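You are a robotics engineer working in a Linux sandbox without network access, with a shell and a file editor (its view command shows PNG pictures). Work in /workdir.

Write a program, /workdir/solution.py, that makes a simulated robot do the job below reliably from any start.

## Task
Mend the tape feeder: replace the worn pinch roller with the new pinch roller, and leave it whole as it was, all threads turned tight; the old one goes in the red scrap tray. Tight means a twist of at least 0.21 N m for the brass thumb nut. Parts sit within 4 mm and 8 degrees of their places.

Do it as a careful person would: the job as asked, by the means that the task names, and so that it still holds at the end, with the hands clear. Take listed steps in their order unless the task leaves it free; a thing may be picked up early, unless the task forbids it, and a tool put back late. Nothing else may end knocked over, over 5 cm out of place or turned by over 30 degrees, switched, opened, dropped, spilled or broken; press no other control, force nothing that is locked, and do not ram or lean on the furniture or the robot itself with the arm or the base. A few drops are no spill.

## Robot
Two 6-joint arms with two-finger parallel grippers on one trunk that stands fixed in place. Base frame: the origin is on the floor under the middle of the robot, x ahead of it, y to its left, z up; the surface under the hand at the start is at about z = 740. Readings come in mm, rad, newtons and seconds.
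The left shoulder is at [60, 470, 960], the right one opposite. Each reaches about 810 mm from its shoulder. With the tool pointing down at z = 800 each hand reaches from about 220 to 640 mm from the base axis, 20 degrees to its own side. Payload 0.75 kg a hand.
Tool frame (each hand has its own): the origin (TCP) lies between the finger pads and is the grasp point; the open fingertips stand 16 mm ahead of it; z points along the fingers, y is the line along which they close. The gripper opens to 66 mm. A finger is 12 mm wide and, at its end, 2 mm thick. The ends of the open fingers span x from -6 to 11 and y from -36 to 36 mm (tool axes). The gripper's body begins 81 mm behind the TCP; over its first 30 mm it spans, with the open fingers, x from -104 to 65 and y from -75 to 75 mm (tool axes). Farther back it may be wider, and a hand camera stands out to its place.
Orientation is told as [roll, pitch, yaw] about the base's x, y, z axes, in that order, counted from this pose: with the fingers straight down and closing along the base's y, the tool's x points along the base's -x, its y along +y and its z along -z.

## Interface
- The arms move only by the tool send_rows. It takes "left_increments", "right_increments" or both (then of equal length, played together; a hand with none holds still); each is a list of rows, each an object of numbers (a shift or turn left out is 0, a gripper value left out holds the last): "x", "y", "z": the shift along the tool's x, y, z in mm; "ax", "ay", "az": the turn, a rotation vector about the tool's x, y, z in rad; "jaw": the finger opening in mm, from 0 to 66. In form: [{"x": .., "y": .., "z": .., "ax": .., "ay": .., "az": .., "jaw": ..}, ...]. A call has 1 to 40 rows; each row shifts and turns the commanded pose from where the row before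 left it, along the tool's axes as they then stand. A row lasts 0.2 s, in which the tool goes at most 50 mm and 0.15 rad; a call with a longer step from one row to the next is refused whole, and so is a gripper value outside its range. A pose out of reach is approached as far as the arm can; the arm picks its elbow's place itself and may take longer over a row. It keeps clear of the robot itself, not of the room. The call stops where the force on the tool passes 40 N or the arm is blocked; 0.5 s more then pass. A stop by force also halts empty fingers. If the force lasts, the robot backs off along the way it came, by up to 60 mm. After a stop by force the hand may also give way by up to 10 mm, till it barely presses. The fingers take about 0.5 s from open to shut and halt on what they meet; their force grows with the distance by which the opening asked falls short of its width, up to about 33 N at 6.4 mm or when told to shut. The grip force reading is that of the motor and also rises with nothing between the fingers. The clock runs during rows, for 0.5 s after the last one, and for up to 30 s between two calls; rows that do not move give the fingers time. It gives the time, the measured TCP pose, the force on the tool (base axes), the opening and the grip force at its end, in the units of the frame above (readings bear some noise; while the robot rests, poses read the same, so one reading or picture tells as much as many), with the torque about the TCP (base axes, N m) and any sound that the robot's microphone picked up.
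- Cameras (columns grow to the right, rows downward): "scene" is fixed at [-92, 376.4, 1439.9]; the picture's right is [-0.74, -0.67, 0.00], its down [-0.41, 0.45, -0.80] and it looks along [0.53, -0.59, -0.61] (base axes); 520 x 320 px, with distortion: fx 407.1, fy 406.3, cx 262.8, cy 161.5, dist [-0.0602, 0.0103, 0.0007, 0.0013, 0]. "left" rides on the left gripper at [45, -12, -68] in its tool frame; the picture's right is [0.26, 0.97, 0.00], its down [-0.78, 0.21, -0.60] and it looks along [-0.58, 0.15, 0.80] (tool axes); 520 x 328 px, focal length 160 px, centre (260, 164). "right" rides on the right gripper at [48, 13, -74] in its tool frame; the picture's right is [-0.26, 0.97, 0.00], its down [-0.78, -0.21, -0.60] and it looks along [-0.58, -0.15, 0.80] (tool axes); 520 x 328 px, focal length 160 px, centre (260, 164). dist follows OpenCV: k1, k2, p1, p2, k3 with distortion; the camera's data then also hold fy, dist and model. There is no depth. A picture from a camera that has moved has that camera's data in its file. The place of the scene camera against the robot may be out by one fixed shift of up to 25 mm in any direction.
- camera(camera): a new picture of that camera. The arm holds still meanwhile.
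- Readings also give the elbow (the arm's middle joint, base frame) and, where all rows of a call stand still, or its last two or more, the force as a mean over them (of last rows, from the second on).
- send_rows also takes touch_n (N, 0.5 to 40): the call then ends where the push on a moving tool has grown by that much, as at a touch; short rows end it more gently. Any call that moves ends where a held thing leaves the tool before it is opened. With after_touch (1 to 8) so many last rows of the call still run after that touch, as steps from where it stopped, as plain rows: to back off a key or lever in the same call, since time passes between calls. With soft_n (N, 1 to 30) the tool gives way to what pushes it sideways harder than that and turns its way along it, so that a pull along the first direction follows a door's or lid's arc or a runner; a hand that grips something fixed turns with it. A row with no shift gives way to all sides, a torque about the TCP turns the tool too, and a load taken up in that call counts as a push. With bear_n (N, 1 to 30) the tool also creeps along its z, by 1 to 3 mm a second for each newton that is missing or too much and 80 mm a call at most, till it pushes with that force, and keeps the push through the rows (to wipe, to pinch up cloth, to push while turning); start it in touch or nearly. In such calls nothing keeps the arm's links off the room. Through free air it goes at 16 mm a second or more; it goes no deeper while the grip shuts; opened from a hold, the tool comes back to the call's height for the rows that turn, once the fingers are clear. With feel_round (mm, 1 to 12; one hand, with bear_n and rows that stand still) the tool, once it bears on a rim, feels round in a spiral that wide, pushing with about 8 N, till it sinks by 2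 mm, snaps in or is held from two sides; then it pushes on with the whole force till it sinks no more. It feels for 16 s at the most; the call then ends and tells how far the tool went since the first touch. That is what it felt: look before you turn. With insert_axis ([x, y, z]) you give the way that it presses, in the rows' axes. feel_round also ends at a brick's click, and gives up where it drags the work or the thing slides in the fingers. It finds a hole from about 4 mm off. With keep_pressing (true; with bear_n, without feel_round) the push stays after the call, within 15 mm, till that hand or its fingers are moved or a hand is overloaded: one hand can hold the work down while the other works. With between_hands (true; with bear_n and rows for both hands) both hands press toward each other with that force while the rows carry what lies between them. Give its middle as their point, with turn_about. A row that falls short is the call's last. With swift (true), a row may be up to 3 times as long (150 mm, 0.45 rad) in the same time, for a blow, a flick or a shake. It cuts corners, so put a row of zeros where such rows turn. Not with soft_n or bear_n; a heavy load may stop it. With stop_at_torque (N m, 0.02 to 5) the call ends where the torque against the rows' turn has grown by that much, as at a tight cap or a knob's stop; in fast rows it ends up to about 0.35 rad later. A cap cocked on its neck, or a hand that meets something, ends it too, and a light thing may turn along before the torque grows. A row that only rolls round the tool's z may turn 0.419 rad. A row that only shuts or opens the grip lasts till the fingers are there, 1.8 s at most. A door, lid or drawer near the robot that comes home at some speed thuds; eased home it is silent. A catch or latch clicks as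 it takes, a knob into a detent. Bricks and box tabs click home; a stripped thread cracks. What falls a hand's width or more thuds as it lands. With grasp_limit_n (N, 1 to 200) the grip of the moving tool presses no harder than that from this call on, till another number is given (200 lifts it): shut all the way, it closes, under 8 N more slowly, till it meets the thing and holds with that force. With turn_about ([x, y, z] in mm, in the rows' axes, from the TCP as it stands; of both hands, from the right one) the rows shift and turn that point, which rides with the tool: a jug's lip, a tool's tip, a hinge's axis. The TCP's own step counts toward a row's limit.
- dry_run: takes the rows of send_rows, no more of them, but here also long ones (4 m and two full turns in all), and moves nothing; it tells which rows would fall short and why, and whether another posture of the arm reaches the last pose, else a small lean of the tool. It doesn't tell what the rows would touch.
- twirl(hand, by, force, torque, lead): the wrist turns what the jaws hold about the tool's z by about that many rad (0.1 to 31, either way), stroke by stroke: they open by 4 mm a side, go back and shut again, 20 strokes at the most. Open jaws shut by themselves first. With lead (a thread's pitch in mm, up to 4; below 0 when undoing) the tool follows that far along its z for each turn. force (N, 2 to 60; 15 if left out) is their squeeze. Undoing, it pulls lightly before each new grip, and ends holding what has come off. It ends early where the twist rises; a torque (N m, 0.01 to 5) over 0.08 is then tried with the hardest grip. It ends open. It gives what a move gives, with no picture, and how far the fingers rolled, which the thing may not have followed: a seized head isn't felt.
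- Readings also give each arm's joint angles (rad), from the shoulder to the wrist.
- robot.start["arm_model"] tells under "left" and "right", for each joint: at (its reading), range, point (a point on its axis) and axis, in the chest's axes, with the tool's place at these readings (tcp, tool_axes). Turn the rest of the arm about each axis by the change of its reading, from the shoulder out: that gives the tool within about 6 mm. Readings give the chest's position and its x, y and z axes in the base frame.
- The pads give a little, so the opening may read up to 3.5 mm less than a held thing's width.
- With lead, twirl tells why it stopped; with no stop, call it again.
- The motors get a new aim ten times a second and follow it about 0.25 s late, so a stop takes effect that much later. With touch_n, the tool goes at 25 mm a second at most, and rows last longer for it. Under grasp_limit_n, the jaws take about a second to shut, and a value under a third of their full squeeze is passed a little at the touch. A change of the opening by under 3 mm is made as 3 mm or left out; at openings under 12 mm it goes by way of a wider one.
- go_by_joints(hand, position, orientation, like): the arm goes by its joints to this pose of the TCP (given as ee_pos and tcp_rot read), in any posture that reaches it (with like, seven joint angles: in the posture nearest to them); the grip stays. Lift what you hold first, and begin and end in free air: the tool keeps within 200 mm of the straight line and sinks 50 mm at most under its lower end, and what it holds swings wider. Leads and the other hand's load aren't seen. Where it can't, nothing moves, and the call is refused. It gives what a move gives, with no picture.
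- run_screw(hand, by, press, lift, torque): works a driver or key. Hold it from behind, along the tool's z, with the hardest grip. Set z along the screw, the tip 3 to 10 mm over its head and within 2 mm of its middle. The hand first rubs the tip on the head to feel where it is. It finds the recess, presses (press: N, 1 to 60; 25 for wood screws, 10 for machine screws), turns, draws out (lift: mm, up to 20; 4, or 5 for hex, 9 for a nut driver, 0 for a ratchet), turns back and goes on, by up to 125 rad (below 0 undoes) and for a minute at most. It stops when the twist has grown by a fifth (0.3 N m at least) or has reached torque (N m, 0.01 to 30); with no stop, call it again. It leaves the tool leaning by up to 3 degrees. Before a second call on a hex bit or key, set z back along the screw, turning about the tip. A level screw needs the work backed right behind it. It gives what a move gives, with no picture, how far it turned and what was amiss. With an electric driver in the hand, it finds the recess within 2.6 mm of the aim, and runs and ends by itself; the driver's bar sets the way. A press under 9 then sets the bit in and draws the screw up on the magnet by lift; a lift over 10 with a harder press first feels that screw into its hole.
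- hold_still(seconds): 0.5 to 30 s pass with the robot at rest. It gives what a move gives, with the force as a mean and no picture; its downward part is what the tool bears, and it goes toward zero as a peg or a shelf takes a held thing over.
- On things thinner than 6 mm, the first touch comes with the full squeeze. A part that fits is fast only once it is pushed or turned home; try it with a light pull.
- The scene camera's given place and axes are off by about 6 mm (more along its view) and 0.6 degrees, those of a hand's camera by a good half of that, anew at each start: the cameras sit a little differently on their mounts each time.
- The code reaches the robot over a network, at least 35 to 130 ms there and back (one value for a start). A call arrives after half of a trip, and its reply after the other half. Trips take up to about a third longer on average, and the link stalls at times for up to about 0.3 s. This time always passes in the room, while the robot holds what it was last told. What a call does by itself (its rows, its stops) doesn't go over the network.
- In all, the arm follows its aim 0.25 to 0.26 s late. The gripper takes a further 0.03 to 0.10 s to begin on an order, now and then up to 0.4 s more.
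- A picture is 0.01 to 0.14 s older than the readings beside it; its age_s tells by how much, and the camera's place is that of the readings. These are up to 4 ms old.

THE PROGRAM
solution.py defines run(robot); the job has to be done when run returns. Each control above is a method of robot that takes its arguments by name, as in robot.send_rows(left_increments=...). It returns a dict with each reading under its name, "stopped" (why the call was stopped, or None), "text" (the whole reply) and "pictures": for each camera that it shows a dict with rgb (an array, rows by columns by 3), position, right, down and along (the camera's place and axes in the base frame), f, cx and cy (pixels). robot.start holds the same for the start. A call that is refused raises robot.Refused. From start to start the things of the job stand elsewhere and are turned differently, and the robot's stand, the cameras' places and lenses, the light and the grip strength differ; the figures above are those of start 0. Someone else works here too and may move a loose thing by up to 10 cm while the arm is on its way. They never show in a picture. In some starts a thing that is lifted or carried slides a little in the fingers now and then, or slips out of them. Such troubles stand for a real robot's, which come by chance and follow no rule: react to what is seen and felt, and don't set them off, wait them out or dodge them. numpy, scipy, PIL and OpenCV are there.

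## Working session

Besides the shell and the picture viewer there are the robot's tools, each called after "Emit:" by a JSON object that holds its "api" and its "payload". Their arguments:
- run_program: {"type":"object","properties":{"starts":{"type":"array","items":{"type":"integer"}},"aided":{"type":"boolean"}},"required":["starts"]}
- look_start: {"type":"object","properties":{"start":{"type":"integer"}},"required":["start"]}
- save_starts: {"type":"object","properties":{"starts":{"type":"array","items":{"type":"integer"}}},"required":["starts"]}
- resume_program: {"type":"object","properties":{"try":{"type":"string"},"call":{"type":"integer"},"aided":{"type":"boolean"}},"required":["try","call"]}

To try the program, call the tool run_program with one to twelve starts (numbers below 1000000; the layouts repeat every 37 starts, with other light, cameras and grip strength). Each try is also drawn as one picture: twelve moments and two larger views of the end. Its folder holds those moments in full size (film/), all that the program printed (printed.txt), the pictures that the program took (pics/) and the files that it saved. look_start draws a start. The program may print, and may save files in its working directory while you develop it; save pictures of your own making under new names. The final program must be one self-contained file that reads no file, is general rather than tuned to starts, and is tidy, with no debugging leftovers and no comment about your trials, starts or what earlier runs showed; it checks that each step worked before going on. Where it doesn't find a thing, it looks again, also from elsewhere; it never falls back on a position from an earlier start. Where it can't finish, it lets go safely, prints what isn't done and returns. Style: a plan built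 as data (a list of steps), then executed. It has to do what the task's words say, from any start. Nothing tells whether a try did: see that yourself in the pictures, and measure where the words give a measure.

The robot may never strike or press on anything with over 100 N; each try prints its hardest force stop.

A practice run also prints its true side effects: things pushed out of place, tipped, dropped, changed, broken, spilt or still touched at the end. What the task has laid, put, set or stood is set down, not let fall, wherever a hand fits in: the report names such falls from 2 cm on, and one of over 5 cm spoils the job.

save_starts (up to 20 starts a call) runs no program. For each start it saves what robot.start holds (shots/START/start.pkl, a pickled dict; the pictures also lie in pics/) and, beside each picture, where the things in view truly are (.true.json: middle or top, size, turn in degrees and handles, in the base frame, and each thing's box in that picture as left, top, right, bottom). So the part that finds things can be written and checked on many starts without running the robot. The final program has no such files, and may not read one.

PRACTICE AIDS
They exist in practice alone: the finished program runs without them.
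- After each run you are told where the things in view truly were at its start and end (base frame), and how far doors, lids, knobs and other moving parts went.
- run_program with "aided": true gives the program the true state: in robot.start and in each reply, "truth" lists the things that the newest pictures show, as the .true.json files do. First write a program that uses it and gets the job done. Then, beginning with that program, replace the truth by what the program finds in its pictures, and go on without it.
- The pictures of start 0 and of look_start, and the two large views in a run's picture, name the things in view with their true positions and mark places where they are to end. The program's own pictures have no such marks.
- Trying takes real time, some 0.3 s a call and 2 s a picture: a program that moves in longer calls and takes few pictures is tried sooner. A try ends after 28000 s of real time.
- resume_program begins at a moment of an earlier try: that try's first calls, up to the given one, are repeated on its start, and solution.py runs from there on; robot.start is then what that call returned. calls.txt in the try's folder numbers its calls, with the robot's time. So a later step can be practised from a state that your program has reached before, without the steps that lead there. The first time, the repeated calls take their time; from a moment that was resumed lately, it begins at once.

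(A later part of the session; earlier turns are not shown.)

```bash
cd /workdir; cat dev/trk.py; cat dev/t2.py; cat dev/layouts.py; cat solution.py | tail -80
```

```text
from kin import *
class Solid:
    def __init__(s,A,B,paint,smooth=False):
        A,B=np.array(A,float),np.array(B,float); n=len(A); c=(A.mean(0)+B.mean(0))/2
        def out(N,P): N=N/np.linalg.norm(N,axis=1)[:,None]; return N*np.sign(np.sum(N*(P-c),1))[:,None]
        N=out(np.cross(np.roll(A,-1,0)-A,B-A),A)
        U,V=[np.tile(out(np.cross(X[1]-X[0],X[2]-X[1])[None],X[:1]),(n,1)) for X in (A,B)]
        s.normals=np.vstack([N,U[:1],V[:1]]); s.offsets=np.sum(s.normals*np.vstack([A,A[:1],B[:1]]),1)
        s.a=np.vstack([A,B,A]); s.b=np.vstack([np.roll(A,-1,0),np.roll(B,-1,0),B])
        s.n1=np.vstack([N,N,N]); s.n2=np.vstack([U,V,np.roll(N,1,0)])
        s.smooth=np.r_[np.zeros(2*n,bool),np.full(n,smooth)]; s.paint=paint; s.corners=np.vstack([A,B])
def prism(poly,axis,lo,hi,paint,smooth=False):
    return Solid(*[np.roll(np.c_[np.array(poly,float),np.full(len(poly),float(w))],axis+1,axis=1) for w in (lo,hi)],paint,smooth)
def box(x,y,z,paint): return prism([(x[0],y[0]),(x[1],y[0]),(x[1],y[1]),(x[0],y[1])],2,z[0],z[1],paint)
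def rod(c,r,axis,lo,hi,paint,n=24):
    t=np.arange(n)*2*np.pi/n; r=r/(1-(np.pi/n)**2/3)
    return prism(np.c_[c[0]+r*np.cos(t),c[1]+r*np.sin(t)],axis,lo,hi,paint,True)
class Model:
    def __init__(s,solids,gap=3.,counts=None):
        s.solids=solids; cat=lambda k:np.concatenate([getattr(o,k) for o in solids])
        a,b=cat('a'),cat('b'); L=np.linalg.norm(b-a,axis=1)
        s.counts=np.maximum(1,np.round(L/gap)).astype(int) if counts is None else counts
        e=np.repeat(np.arange(len(a)),s.counts); f=np.concatenate([(np.arange(k)+.5)/k for k in s.counts])
        s.p=a[e]+(b-a)[e]*f[:,None]; s.t=((b-a)/L[:,None])[e]; s.n1=cat('n1')[e]; s.n2=cat('n2')[e]; s.smooth=cat('smooth')[e]
        s.owner=np.repeat(np.arange(len(solids)),[len(o.a) for o in solids])[e]; s.edge=e
    def hidden(s,P,eye,owner=None):
        D=eye-P; D=D/np.linalg.norm(D,axis=1)[:,None]; out=np.zeros(len(P),bool)
        for i,o in enumerate(s.solids):
            den=D@o.normals.T; num=o.offsets-P@o.normals.T
            t=num/np.where(abs(den)<1e-9,1e-9,den)
            t0=np.where(den<0,t,-1e9).max(1); t1=np.where(den>=0,t,1e9).min(1)
            hit=t1>np.maximum(t0,0)+0.3
            out|=hit if owner is None else hit&(owner!=i)
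        return out
    def visible(s,eye):
        v=eye-s.p; f1=np.sum(v*s.n1,1)>0; f2=np.sum(v*s.n2,1)>0
        i=np.flatnonzero(np.where(s.smooth,f1!=f2,f1|f2))
        i=i[~s.hidden(s.p[i],eye,s.owner[i])]
        return i,(f1!=f2)[i]
def T_of(p,R): T=np.eye(4); T[:3,:3]=R; T[:3,3]=p; return T
def inv(T): return T_of(-T[:3,:3].T@T[:3,3],T[:3,:3].T)
def app(T,P): return np.asarray(P)@T[:3,:3].T+T[:3,3]
def expT(x): return T_of(x[:3],Rot.from_rotvec(x[3:]).as_matrix())
def logT(T): return np.r_[T[:3,3],Rot.from_matrix(T[:3,:3]).as_rotvec()]
def camT(pic):
    M=np.c_[pic['right'],pic['down'],pic['along']]; U,_,V=np.linalg.svd(M); return T_of(pic['position'],U@V)
def proj(pic,P):
    z=np.maximum(P[...,2],1e-3); x,y=P[...,0]/z,P[...,1]/z
    if 'dist' in pic:
        k1,k2,p1,p2,k3=pic['dist']; r=np.minimum(x*x+y*y,1.5); g=1+k1*r+k2*r*r+k3*r**3
        x,y=x*g+2*p1*x*y+p2*(r+2*x*x),y*g+p1*(r+2*y*y)+2*p2*x*y
    return np.stack([pic['cx']-OFF+pic['f']*x,pic['cy']-OFF+pic.get('fy',pic['f'])*y],-1)
OFF=0.5
def sample(im,uv):
    return cv2.remap(im,uv[...,0].astype(np.float32),uv[...,1].astype(np.float32),cv2.INTER_LINEAR,borderMode=cv2.BORDER_REPLICATE)
def prep(pic):
    if 'lab' not in pic:
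        f=np.sqrt(pic['rgb'].astype(np.float32)/255)*100
        l=f.mean(2); g=np.dstack([cv2.GaussianBlur(l,(0,0),.6),cv2.GaussianBlur(1.5*(f[...,0]-f[...,1]),(0,0),.9),cv2.GaussianBlur(1.5*(f[...,2]-(f[...,0]+f[...,1])/2),(0,0),.9)])
        pic['lab']=g
    return pic['lab']
def match(pic,m,T,reach,block=None):
    """T: model->camera"""
    im=prep(pic); i,sil=m.visible(inv(T)[:3,3]); P=app(T,m.p[i]); uv=proj(pic,P)
    t=proj(pic,app(T,m.p[i]+m.t[i]*.5))-uv; ln=np.linalg.norm(t,axis=1)+1e-9; t/=ln[:,None]; n=np.c_[-t[:,1],t[:,0]]
    H,W=im.shape[:2]; ok=(P[:,2]>15)&(uv[:,0]>3)&(uv[:,0]<W-4)&(uv[:,1]>3)&(uv[:,1]<H-4)
    if block is not None and ok.any(): ok[ok]=sample(block,uv[ok][None])[0]<.01
    i,uv,t,n,ln,sil=i[ok],uv[ok],t[ok],n[ok],ln[ok],sil[ok]
    if not len(i): return i,uv,n,np.zeros(0),np.zeros(0)
    s=np.arange(-reach-1,reach+1.01,.5); G=uv[:,None]+s[None,:,None]*n[:,None]
    prof=sum(sample(im,G+k*t[:,None]) for k in (-1,0,1))/3
    g=np.linalg.norm(prof[:,2:]-prof[:,:-2],axis=2); s=s[1:-1]
    peak=(g[:,1:-1]>=g[:,:-2])&(g[:,1:-1]>g[:,2:])
    sc=peak*np.minimum(g[:,1:-1],8)*np.exp(-.5*(s[1:-1]/(.6*reach))**2)
    k=sc.argmax(1)+1; r=np.arange(len(i)); a,b,c=g[r,k-1],g[r,k],g[r,k+1]
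    d=s[k]+.25*np.clip((a-c)/np.minimum(a-2*b+c,-1e-6),-1,1)
    w=np.clip((b-1.2)/4,0,1)*(sc.max(1)>0)*np.minimum(1,ln*3)
    return i,uv+d[:,None]*n,n,w,d
def fit(pic,m,T,sig=(15,15,15,.06,.06,.06),reaches=(10,8,6,4,3,2,2),block=None):
    T0=T; Pi=1/np.array(sig)**2
    for reach in reaches:
        i,uv,n,w,d=match(pic,m,T,reach,block)
        for _ in range(3):
            res=lambda T:np.sum((proj(pic,app(T,m.p[i]))-uv)*n,1)
            r=res(T); J=np.stack([(res(T@expT(e*1e-4))-r)/1e-4 for e in np.eye(6)],1)
            c=.25*reach; ww=w/(1+(r/c)**2)**2/(.5*reach)**2
            x=logT(inv(T0)@T); H=J.T@(J*ww[:,None])+np.diag(Pi)
            T=T@expT(-np.linalg.solve(H,J.T@(ww*r)+Pi*x))
    return T,np.sum(w*(abs(r)<.7))/max(1,len(w)),np.sqrt(np.diag(np.linalg.inv(H)))
def draw(pic,m,T,k=3,crop=True,gamma=.7,im=None,col=(255,0,255)):
    i,_=m.visible(inv(T)[:3,3]); uv=proj(pic,app(T,m.p[i]))
    if im is None: im=cv2.resize((255*(pic['rgb']/255.)**gamma).astype(np.uint8),None,fx=k,fy=k,interpolation=cv2.INTER_CUBIC)
    for u in uv:
        if abs(u).max()<2000: cv2.circle(im,tuple(np.round(((u+.5)*k-.5)*8).astype(int)),8,col,-1,cv2.LINE_AA,3)
    if crop:
        c=np.clip((np.median(uv,0)*k).astype(int),[130*k,90*k],[390*k,238*k]); im=im[c[1]-90*k:c[1]+90*k,c[0]-130*k:c[0]+130*k]
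    return im
PAR=dict(tb=11.7,bx=86.9,by=57.1,ci=38.1,co=51.7,cyb=33.8,cz1=49,cyt=22,cz2=81.6,gx=38.05,gy0=21,gz0=46,gy1=54.8,gz1=46,pr=7.8,bz=87.2,nr=13.7,bw=14,bl=85,hr=3,rl=35,dl=35,slot=8)
def feeder(P,bridge=True,nuts=(1,1),roller=True):
    P=type('P',(),P); S=[box((-P.bx,P.bx),(-P.by,P.by),(0,P.tb),'blue')]
    for s in (-1,1):
        for t in (-1,1):
            S.append(prism([(t*P.slot,P.tb),(t*P.cyb,P.tb),(t*P.cyb,P.cz1),(t*P.cyt,P.cz2),(t*P.slot,P.cz2)],0,min(s*P.ci,s*P.co),max(s*P.ci,s*P.co),'blue'))
        S.append(prism([(s*P.gy0,P.gz0),(s*P.gy1,P.gz1),(s*P.gy1,P.gz1-2),(s*P.gy0,P.gz0-2)],0,-P.gx,P.gx,'white'))
        S.append(rod((70*s,0),P.pr,2,P.tb,P.bz,'steel'))
        if nuts[s>0]: S.append(rod((70*s,0),P.nr,2,97,109,'brass'))
    S.append(rod((0,32),16,0,-P.dl,P.dl,'steel'))
    if roller: S.append(rod((0,66),18,0,-P.rl,P.rl,'worn'))
    if bridge: S.append(box((-P.bl,P.bl),(-P.bw,P.bw),(P.bz,97),'white'))
    return S
def darkmask(pic):
    v=cv2.GaussianBlur(pic['rgb'],(0,0),1).astype(int); m=((v.max(2)<75)&(v.max(2)-v.min(2)<14)).astype(np.uint8); m[:112]=0
    m=cv2.morphologyEx(m,cv2.MORPH_OPEN,np.ones((3,3)))
    return cv2.dilate(m,np.ones((7,7))).astype(np.float32)

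FP=dict(x0=-6,x1=6,a0=.1,a1=.1,t=2,b=.35,y=0,sk=0,zt=16)
def fingers(P,jaw,length=40):
    P=type('P',(),P); S=[]
    for s in (-1,1):
        def ring(d):
            y0=jaw/2+P.y+P.sk*d; y1=jaw/2+P.t+P.b*d; x0=P.x0-P.a0*d; x1=P.x1+P.a1*d; z=P.zt-d
            return [(x0,s*y0,z),(x1,s*y0,z),(x1,s*y1,z),(x0,s*y1,z)]
        S.append(Solid(ring(0),ring(length),'black'))
    return S
from trk import *; from mont import *
def fmatch(pic,m,T,reach):
    # silhouette only, dark inside
    im=prep(pic)[...,0]; i,sil=m.visible(inv(T)[:3,3]); i=i[sil]; i=i[m.p[i][:,2]>-23]
    uv=proj(pic,app(T,m.p[i])); t=proj(pic,app(T,m.p[i]+m.t[i]*.5))-uv; t/=np.linalg.norm(t,axis=1)[:,None]; n=np.c_[-t[:,1],t[:,0]]
    c=proj(pic,app(T,np.array([o.corners.mean(0) for o in m.solids])))[m.owner[i]]; n*=np.sign(np.sum((uv-c)*n,1))[:,None]
    s=np.arange(-reach-1,reach+1.01,.5); G=uv[:,None]+s[None,:,None]*n[:,None]
    prof=sample(im,G); g=prof[:,2:]-prof[:,:-2]; s=s[1:-1]
    k=g[:,1:-1].argmax(1)+1; r=np.arange(len(i)); a,b,c=g[r,k-1],g[r,k],g[r,k+1]
    d=s[k]+.25*np.clip((a-c)/np.minimum(a-2*b+c,-1e-6),-1,1)
    return i,uv+d[:,None]*n,n,np.clip((b-5)/5,0,1)
if __name__=='__main__':
  G=[]
  for s in (0,3,15,16,18,22):
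    P=pics(f'005_start{s}')
    for h in SG:
        L=[p for p in P if p[0]==h][:5]
        T=inv(camT(L[0][1]))@T_of(*pose(L[0][2],h)); G.append([T,T,[(p[1],p[2][h+'_opening']) for p in L],s,h])
  FPn={**FP,'a1':.33,'a0':0.05,'b':.45,'x1':6.5,'sk':0.}
  free=['x1','a0','a1','t','b','y','sk']
  for reach in (14,10,8,6,4,3,2,2,2):
    K=len(free); H=np.eye(K)*.1; g=np.zeros(K); keep=[]; rs=[]
    for v in G:
        T0,T,L=v[:3]; AA=np.diag(1/np.array([5,5,5,.004,.004,.004])**2); Ar=AA@logT(inv(T0)@T); AB=np.zeros((6,K))
        for pic,jaw in L:
            m=Model(fingers(FPn,jaw),gap=1.); i,uv,n,w=fmatch(pic,m,T,reach)
            res=lambda T,p:np.sum((proj(pic,app(T,p[i]))-uv)*n,1)
            r=res(T,m.p); A=np.stack([(res(T@expT(e*1e-4),m.p)-r)/1e-4 for e in np.eye(6)],1)
            B=np.stack([(res(T,Model(fingers({**FPn,f:FPn[f]+1e-4},jaw),counts=m.counts).p)-r)/1e-4 for f in free],1)
            ww=w/(1+(r/(.4*reach))**2)**2/4; AA=AA+A.T@(A*ww[:,None]); AB+=A.T@(B*ww[:,None]); Ar=Ar+A.T@(ww*r); H+=B.T@(B*ww[:,None]); g+=B.T@(ww*r); rs+=list(r[w>.5])
        AA=np.linalg.inv(AA); H-=AB.T@AA@AB; g-=AB.T@AA@Ar; keep.append((AA,AB,Ar))
    dx=-np.linalg.solve(H,g)
    for f,x in zip(free,dx): FPn[f]+=x
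    for v,(AA,AB,Ar) in zip(G,keep): v[1]=v[1]@expT(-AA@(Ar+AB@dx))
    print(reach,np.median(np.abs(rs)),{k:round(float(x),3) for k,x in FPn.items()})
  for v in G: print(v[3:],np.round(inv(v[0])[:3,3],1),np.round(inv(v[1])[:3,3],1),np.round(np.degrees(logT(inv(v[0])@v[1])[3:]),2))
  pickle.dump({(v[3],v[4]):inv(v[1]) for v in G},open('/workdir/v/mounts.pkl','wb'))
  montage([draw(v[2][k][0],Model(fingers(FPn,v[2][k][1]),gap=1.5),v[1],crop=False,gamma=.5)[270:650,400:1180] for v in G[1:3] for k in (0,3)],cols=2)
import json,numpy as np
def layout(s):
    T={}
    for c in ['scene','left','right']:
        for t in json.load(open(f'/workdir/shots/{s%37}/pics/000_{c}.true.json'))['things']:
            if 'centre' in t: T[t['name']]=t
    return T
if __name__=='__main__':
  for s in range(37):
    T=layout(s)
    f=T['tape feeder frame'];c=np.array(f['centre'][:2]);a=np.radians(f['yaw']);u=np.array([np.cos(a),np.sin(a)])
    D=lambda p:'%3d/%3d'%(np.hypot(p[0]-60,p[1]-470),np.hypot(p[0]-60,p[1]+470))
    m=lambda p:min(np.hypot(p[0]-60,p[1]-470),np.hypot(p[0]-60,p[1]+470))
    print(s,'nutA',D(c-70*u),'mid',D(c),'nutB',D(c+70*u),'new',D(T['new pinch roller']['centre']),'tray',D(T['red scrap tray']['centre']) if 'red scrap tray' in T else '-', ' worst nut %d mid %d new %d'%(max(m(c-70*u),m(c+70*u)),m(c),m(T['new pinch roller']['centre'])))
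R0=np.diag([-1.,1,-1])
def rmat(rpy): return Rot.from_euler('xyz',rpy).as_matrix()@R0
def rpy_of(R): return Rot.from_matrix(R@R0).as_euler('xyz')
def pose(r,h): return np.array(r[h+'_ee_pos'],float), rmat(r[h+'_tcp_rot'])
def Rz(a): c,s=np.cos(a),np.sin(a); return np.array([[c,-s,0],[s,c,0],[0,0,1.]])
def Ry(a): c,s=np.cos(a),np.sin(a); return np.array([[c,0,s],[0,1.,0],[-s,0,c]])
def Rx(a): c,s=np.cos(a),np.sin(a); return np.array([[1.,0,0],[0,c,-s],[0,s,c]])
SG={'right':1,'left':-1}
LA,LB,LF,LT=60.,300.,300.,199.8
def fk(h,q):
    s=SG[h]; A=Rz(s*q[0]); B=A@Ry(q[1]+q[2]); R=B@Rz(s*q[3])@Ry(q[4])@Rz(s*q[5])
    p=np.array([60,-470*s,960.])+A@Ry(q[1])@[LA,0,LB]+B[:,2]*LF+R[:,2]*LT
    return p,R
def ik(h,p,R,q6=0.):
    s=SG[h]; w=p-R[:,2]*LT-np.array([60,-470*s,960.])
    q1=np.arctan2(w[1],w[0]); r=np.hypot(w[0],w[1]); d=np.hypot(r,w[2]); L=np.hypot(LA,LB); o=np.arctan2(LA,LB)
    c=np.clip((d*d-L*L-LF*LF)/(2*L*LF),-1,1); e=np.arccos(c)
    q2=np.arctan2(r,w[2])-np.arctan2(LF*np.sin(e),L+LF*np.cos(e))-o; q3=e+o
    M=(Rz(q1)@Ry(q2+q3)).T@R
    q5=np.arccos(np.clip(M[2,2],-1,1)); a=np.arctan2(M[1,2],M[0,2]); b=np.arctan2(M[2,1],-M[2,0])*s
    b=q6+(b-q6+np.pi)%(2*np.pi)-np.pi
    return np.array([s*q1,q2,q3,s*a,q5,b])
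def joints(r,h): return np.delete(np.array(r[h+'_joint angles']),2)
def jac(h,q):
    p,R=fk(h,q); J=np.zeros((6,6))
    for i in range(6):
        d=np.zeros(6); d[i]=1e-6; p2,R2=fk(h,q+d)
        J[:3,i]=(p2-p)/1e-6; J[3:,i]=Rot.from_matrix(R2@R.T).as_rotvec()/1e-6
    return J
LOG=[]
def rows_between(p0,Ra,p1,Rb,step=30,astep=0.12,jaw=None,n=1):
    rv=Rot.from_matrix(Ra.T@Rb).as_rotvec(); d=p1-p0
    n=int(max(n,np.ceil(np.linalg.norm(d)/step),np.ceil(np.linalg.norm(rv)/astep)))
    rows=[];R=Ra
    for i in range(n):
        t=R.T@d/n; a=rv/n
        row=dict(x=t[0],y=t[1],z=t[2],ax=a[0],ay=a[1],az=a[2]); row={k:float(v) for k,v in row.items()}
        if jaw is not None: row['jaw']=jaw
        rows.append(row); R=R@Rot.from_rotvec(a).as_matrix()
    return rows
class W:
    def __init__(s,robot):
        s.robot=robot; s.r=robot.start; s.cmd={h:pose(s.r,h) for h in SG}; LOG.append(('start',{},robot.start,dict(s.cmd)))
    def call(s,name,**k):
        r=getattr(s.robot,name)(**k); LOG.append((name,k,r,dict(s.cmd)))
        if 'left_ee_pos' in r: s.r=r
        return r
    def save(s): pickle.dump(LOG,open('log.pkl','wb'))
    def show(s,tag,h):
        r=s.r; q=joints(r,h); lag=ik(h,*s.cmd[h],q[5])-ik(h,*pose(r,h),q[5])
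        print(tag,r['t'],r[h+'_ee_pos'],r[h+'_tcp_rot'],'lag',np.round(lag*1000).astype(int),'F',r[h+'_wrist_force'],r[h+'_ft_torque'],'op',r[h+'_opening'],r[h+'_grasp_force'],r['stopped'] or '')
    def to(s,h,p,R,tag='to',jaw=None,step=30,n=1,still=0,**k):
        p=np.array(p,float)
        if np.ndim(R)==1: R=rmat(R)
        rows=rows_between(*s.cmd[h],p,R,jaw=jaw,step=step,n=n)+[{}]*still; s.cmd[h]=(p,R)
        r=s.call('send_rows',**{h+'_increments':rows},**k); s.show('%s %s'%(tag,np.round(p,1)),h); return r
    def pic(s,h): return s.call('camera',camera=h)['pictures'][h]
def run(robot):
    w=W(robot)
    try:
        f=[t for t in robot.start['truth'] if t['name']=='tape feeder frame'][0]; c=np.array(f['centre'])
        for h in SG: w.to(h,[300,-400*SG[h],1030],[0,0,0])
        for h in SG:
            s=SG[h]; sh=np.array([60,-470*s]); d=c[:2]-sh; D=np.linalg.norm(d); a=np.arctan2(d[1],d[0])
            R=Rz(a)@Ry(0.35)@R0
            p=np.r_[sh+Rz(a)[:2,0]*min(D-110,400),930]
            w.to(h,p,R)
            for j in (66,46,28,12,66):
                w.to(h,p,R,jaw=j,still=3); w.pic(h)
            if D<620:
                c2=np.r_[sh+d*min(1,560/D),915]
                for yaw in (0,1.2,2.4,-1.2,-2.4):
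                    w.to(h,c2+Rz(a+yaw)@[10,0,0],[0,0,a],n=2) if yaw==-1.2 else None
                    w.to(h,c2+Rz(a+yaw)@[10,0,0],[0,0,a+yaw]); w.pic(h)
                w.to(h,c2,[0,0,a])
                for back,t,z in ((60,0.5,900),(150,0.2,880),(200,0,980),(150,0.7,880)):
                    w.to(h,np.r_[c[:2]-d/D*back,z],Rz(a)@Ry(-t)@R0); w.pic(h)
            w.to(h,[300,-400*s,1030],[0,0,0])
        w.pic('scene')
    finally: w.save()
```

View /workdir/start0/pics/000_scene.png

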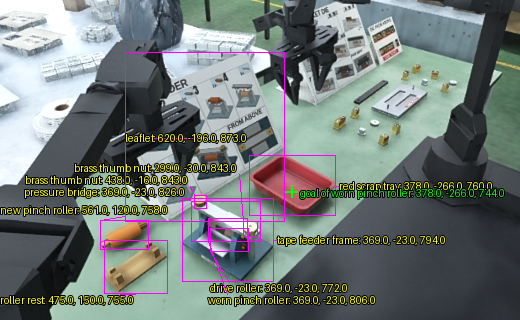

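```bash
cd /workdir; python3 dev/mont.py 005_start16 "range(0,29)" 5 0.7; cat dev/t1.py; cat shots/11/pics/000_scene.true.json | head -150 | tr -d ' \n'
```

```text
29
from trk import *; from mont import *
m=Model(feeder(PAR))
rng=np.random.default_rng(0)
for run,F in (('003',T_of([368.6,-23,740],Rz(np.radians(-174.5)))),('004',T_of([353,-165,740],Rz(np.radians(-91.7))))):
  P=pics(run)
  for k in range(len(P)):
    h,pic,r,_=P[k]
    if h=='scene': continue
    T0=inv(camT(pic))@F; blk=darkmask(pic); best=None
    for j in range(20):
        d=rng.normal(size=6)*[6,6,6,.04,.04,.03]*(j>0)
        T,q,sd=fit(pic,m,expT(d)@T0,block=blk)
        if best is None or q>best[1]: best=(T,q,sd)
        if q>.65: break
    T,q,sd=best; C=F@inv(T); C0=camT(pic); tool=T_of(*pose(r,h)); tt=C@inv(C0)@tool
    print(k,round(q,2),'cam',np.round(C[:3,3]-C0[:3,3],1),'tcp',np.round(tt[:3,3]-tool[:3,3],1),np.round(np.degrees(logT(C@inv(C0))[3:]),2),joints(r,h))
P=pics('003'); Q=pics('004')
g=lambda im:(255*(im/255.)**0.5).astype(np.uint8)
montage([g(p[1]['rgb'][100:250,160:380]) for p in (P[3],P[7],P[8],Q[18])],cols=2,scale=3.6)
{"time_s":0.0,"things":[{"name":"tapefeederframe","centre":[353.0,-165.0,794.0],"size":[175.0,115.0,108.0],"yaw":-92.0,"tilt":0,"foot_top_z":[740.0,848.0],"box":[243,140,308,188]},{"name":"driveroller","centre":[353.0,-165.0,772.0],"size":[110.0,32.0,32.0],"yaw":-92.0,"tilt":0,"foot_top_z":[756.0,788.0],"box":[257,165,289,170]},{"name":"newpinchroller","centre":[336.0,184.0,758.0],"size":[110.0,36.0,36.0],"yaw":-26.0,"tilt":0,"foot_top_z":[740.0,776.0],"box":[150,198,163,214]},{"name":"pressurebridge","centre":[353.0,-165.0,826.0],"size":[170.0,28.0,22.0],"yaw":-92.0,"tilt":0,"foot_top_z":[815.0,837.0],"box":[245,148,308,170]},{"name":"brassthumbnut","centre":[355.0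,-95.0,843.0],"size":[28.0,28.0,12.0],"yaw":-92.0,"tilt":0,"foot_top_z":[837.0,849.0],"box":[246,157,256,168]},{"name":"brassthumbnut","centre":[351.0,-235.0,843.0],"size":[28.0,28.0,12.0],"yaw":-92.0,"tilt":0,"foot_top_z":[837.0,849.0],"box":[296,148,307,159]},{"name":"wornpinchroller","centre":[353.0,-165.0,806.0],"size":[110.0,36.0,36.0],"yaw":-92.0,"tilt":0,"foot_top_z":[788.0,824.0],"box":[264,162,290,169]},{"name":"redscraptray","top":[465.0,-370.0,744.0],"size":[148.0,98.0],"yaw":-90.0},{"name":"rollerrest","centre":[475.0,150.0,755.0],"size":[125.0,55.0,30.0],"yaw":-90.0,"tilt":0,"foot_top_z":[740.0,770.0],"box":[142,138,169,161]},{"name":"leaflet","centre":[702.0,19.0,873.0],"size":[420.0,193.0,265.0],"yaw":-82.0,"tilt":0,"foot_top_z":[740.0,1005.0],"box":[83,-8,266,120]},{"name":"redscraptray","centre":[465.0,-370.0,760.0],"size":[180.0,130.0,40.0],"yaw":-90.0,"tilt":0,"foot_top_z":[740.0,780.0],"box":[299,88,352,139]}]}
```

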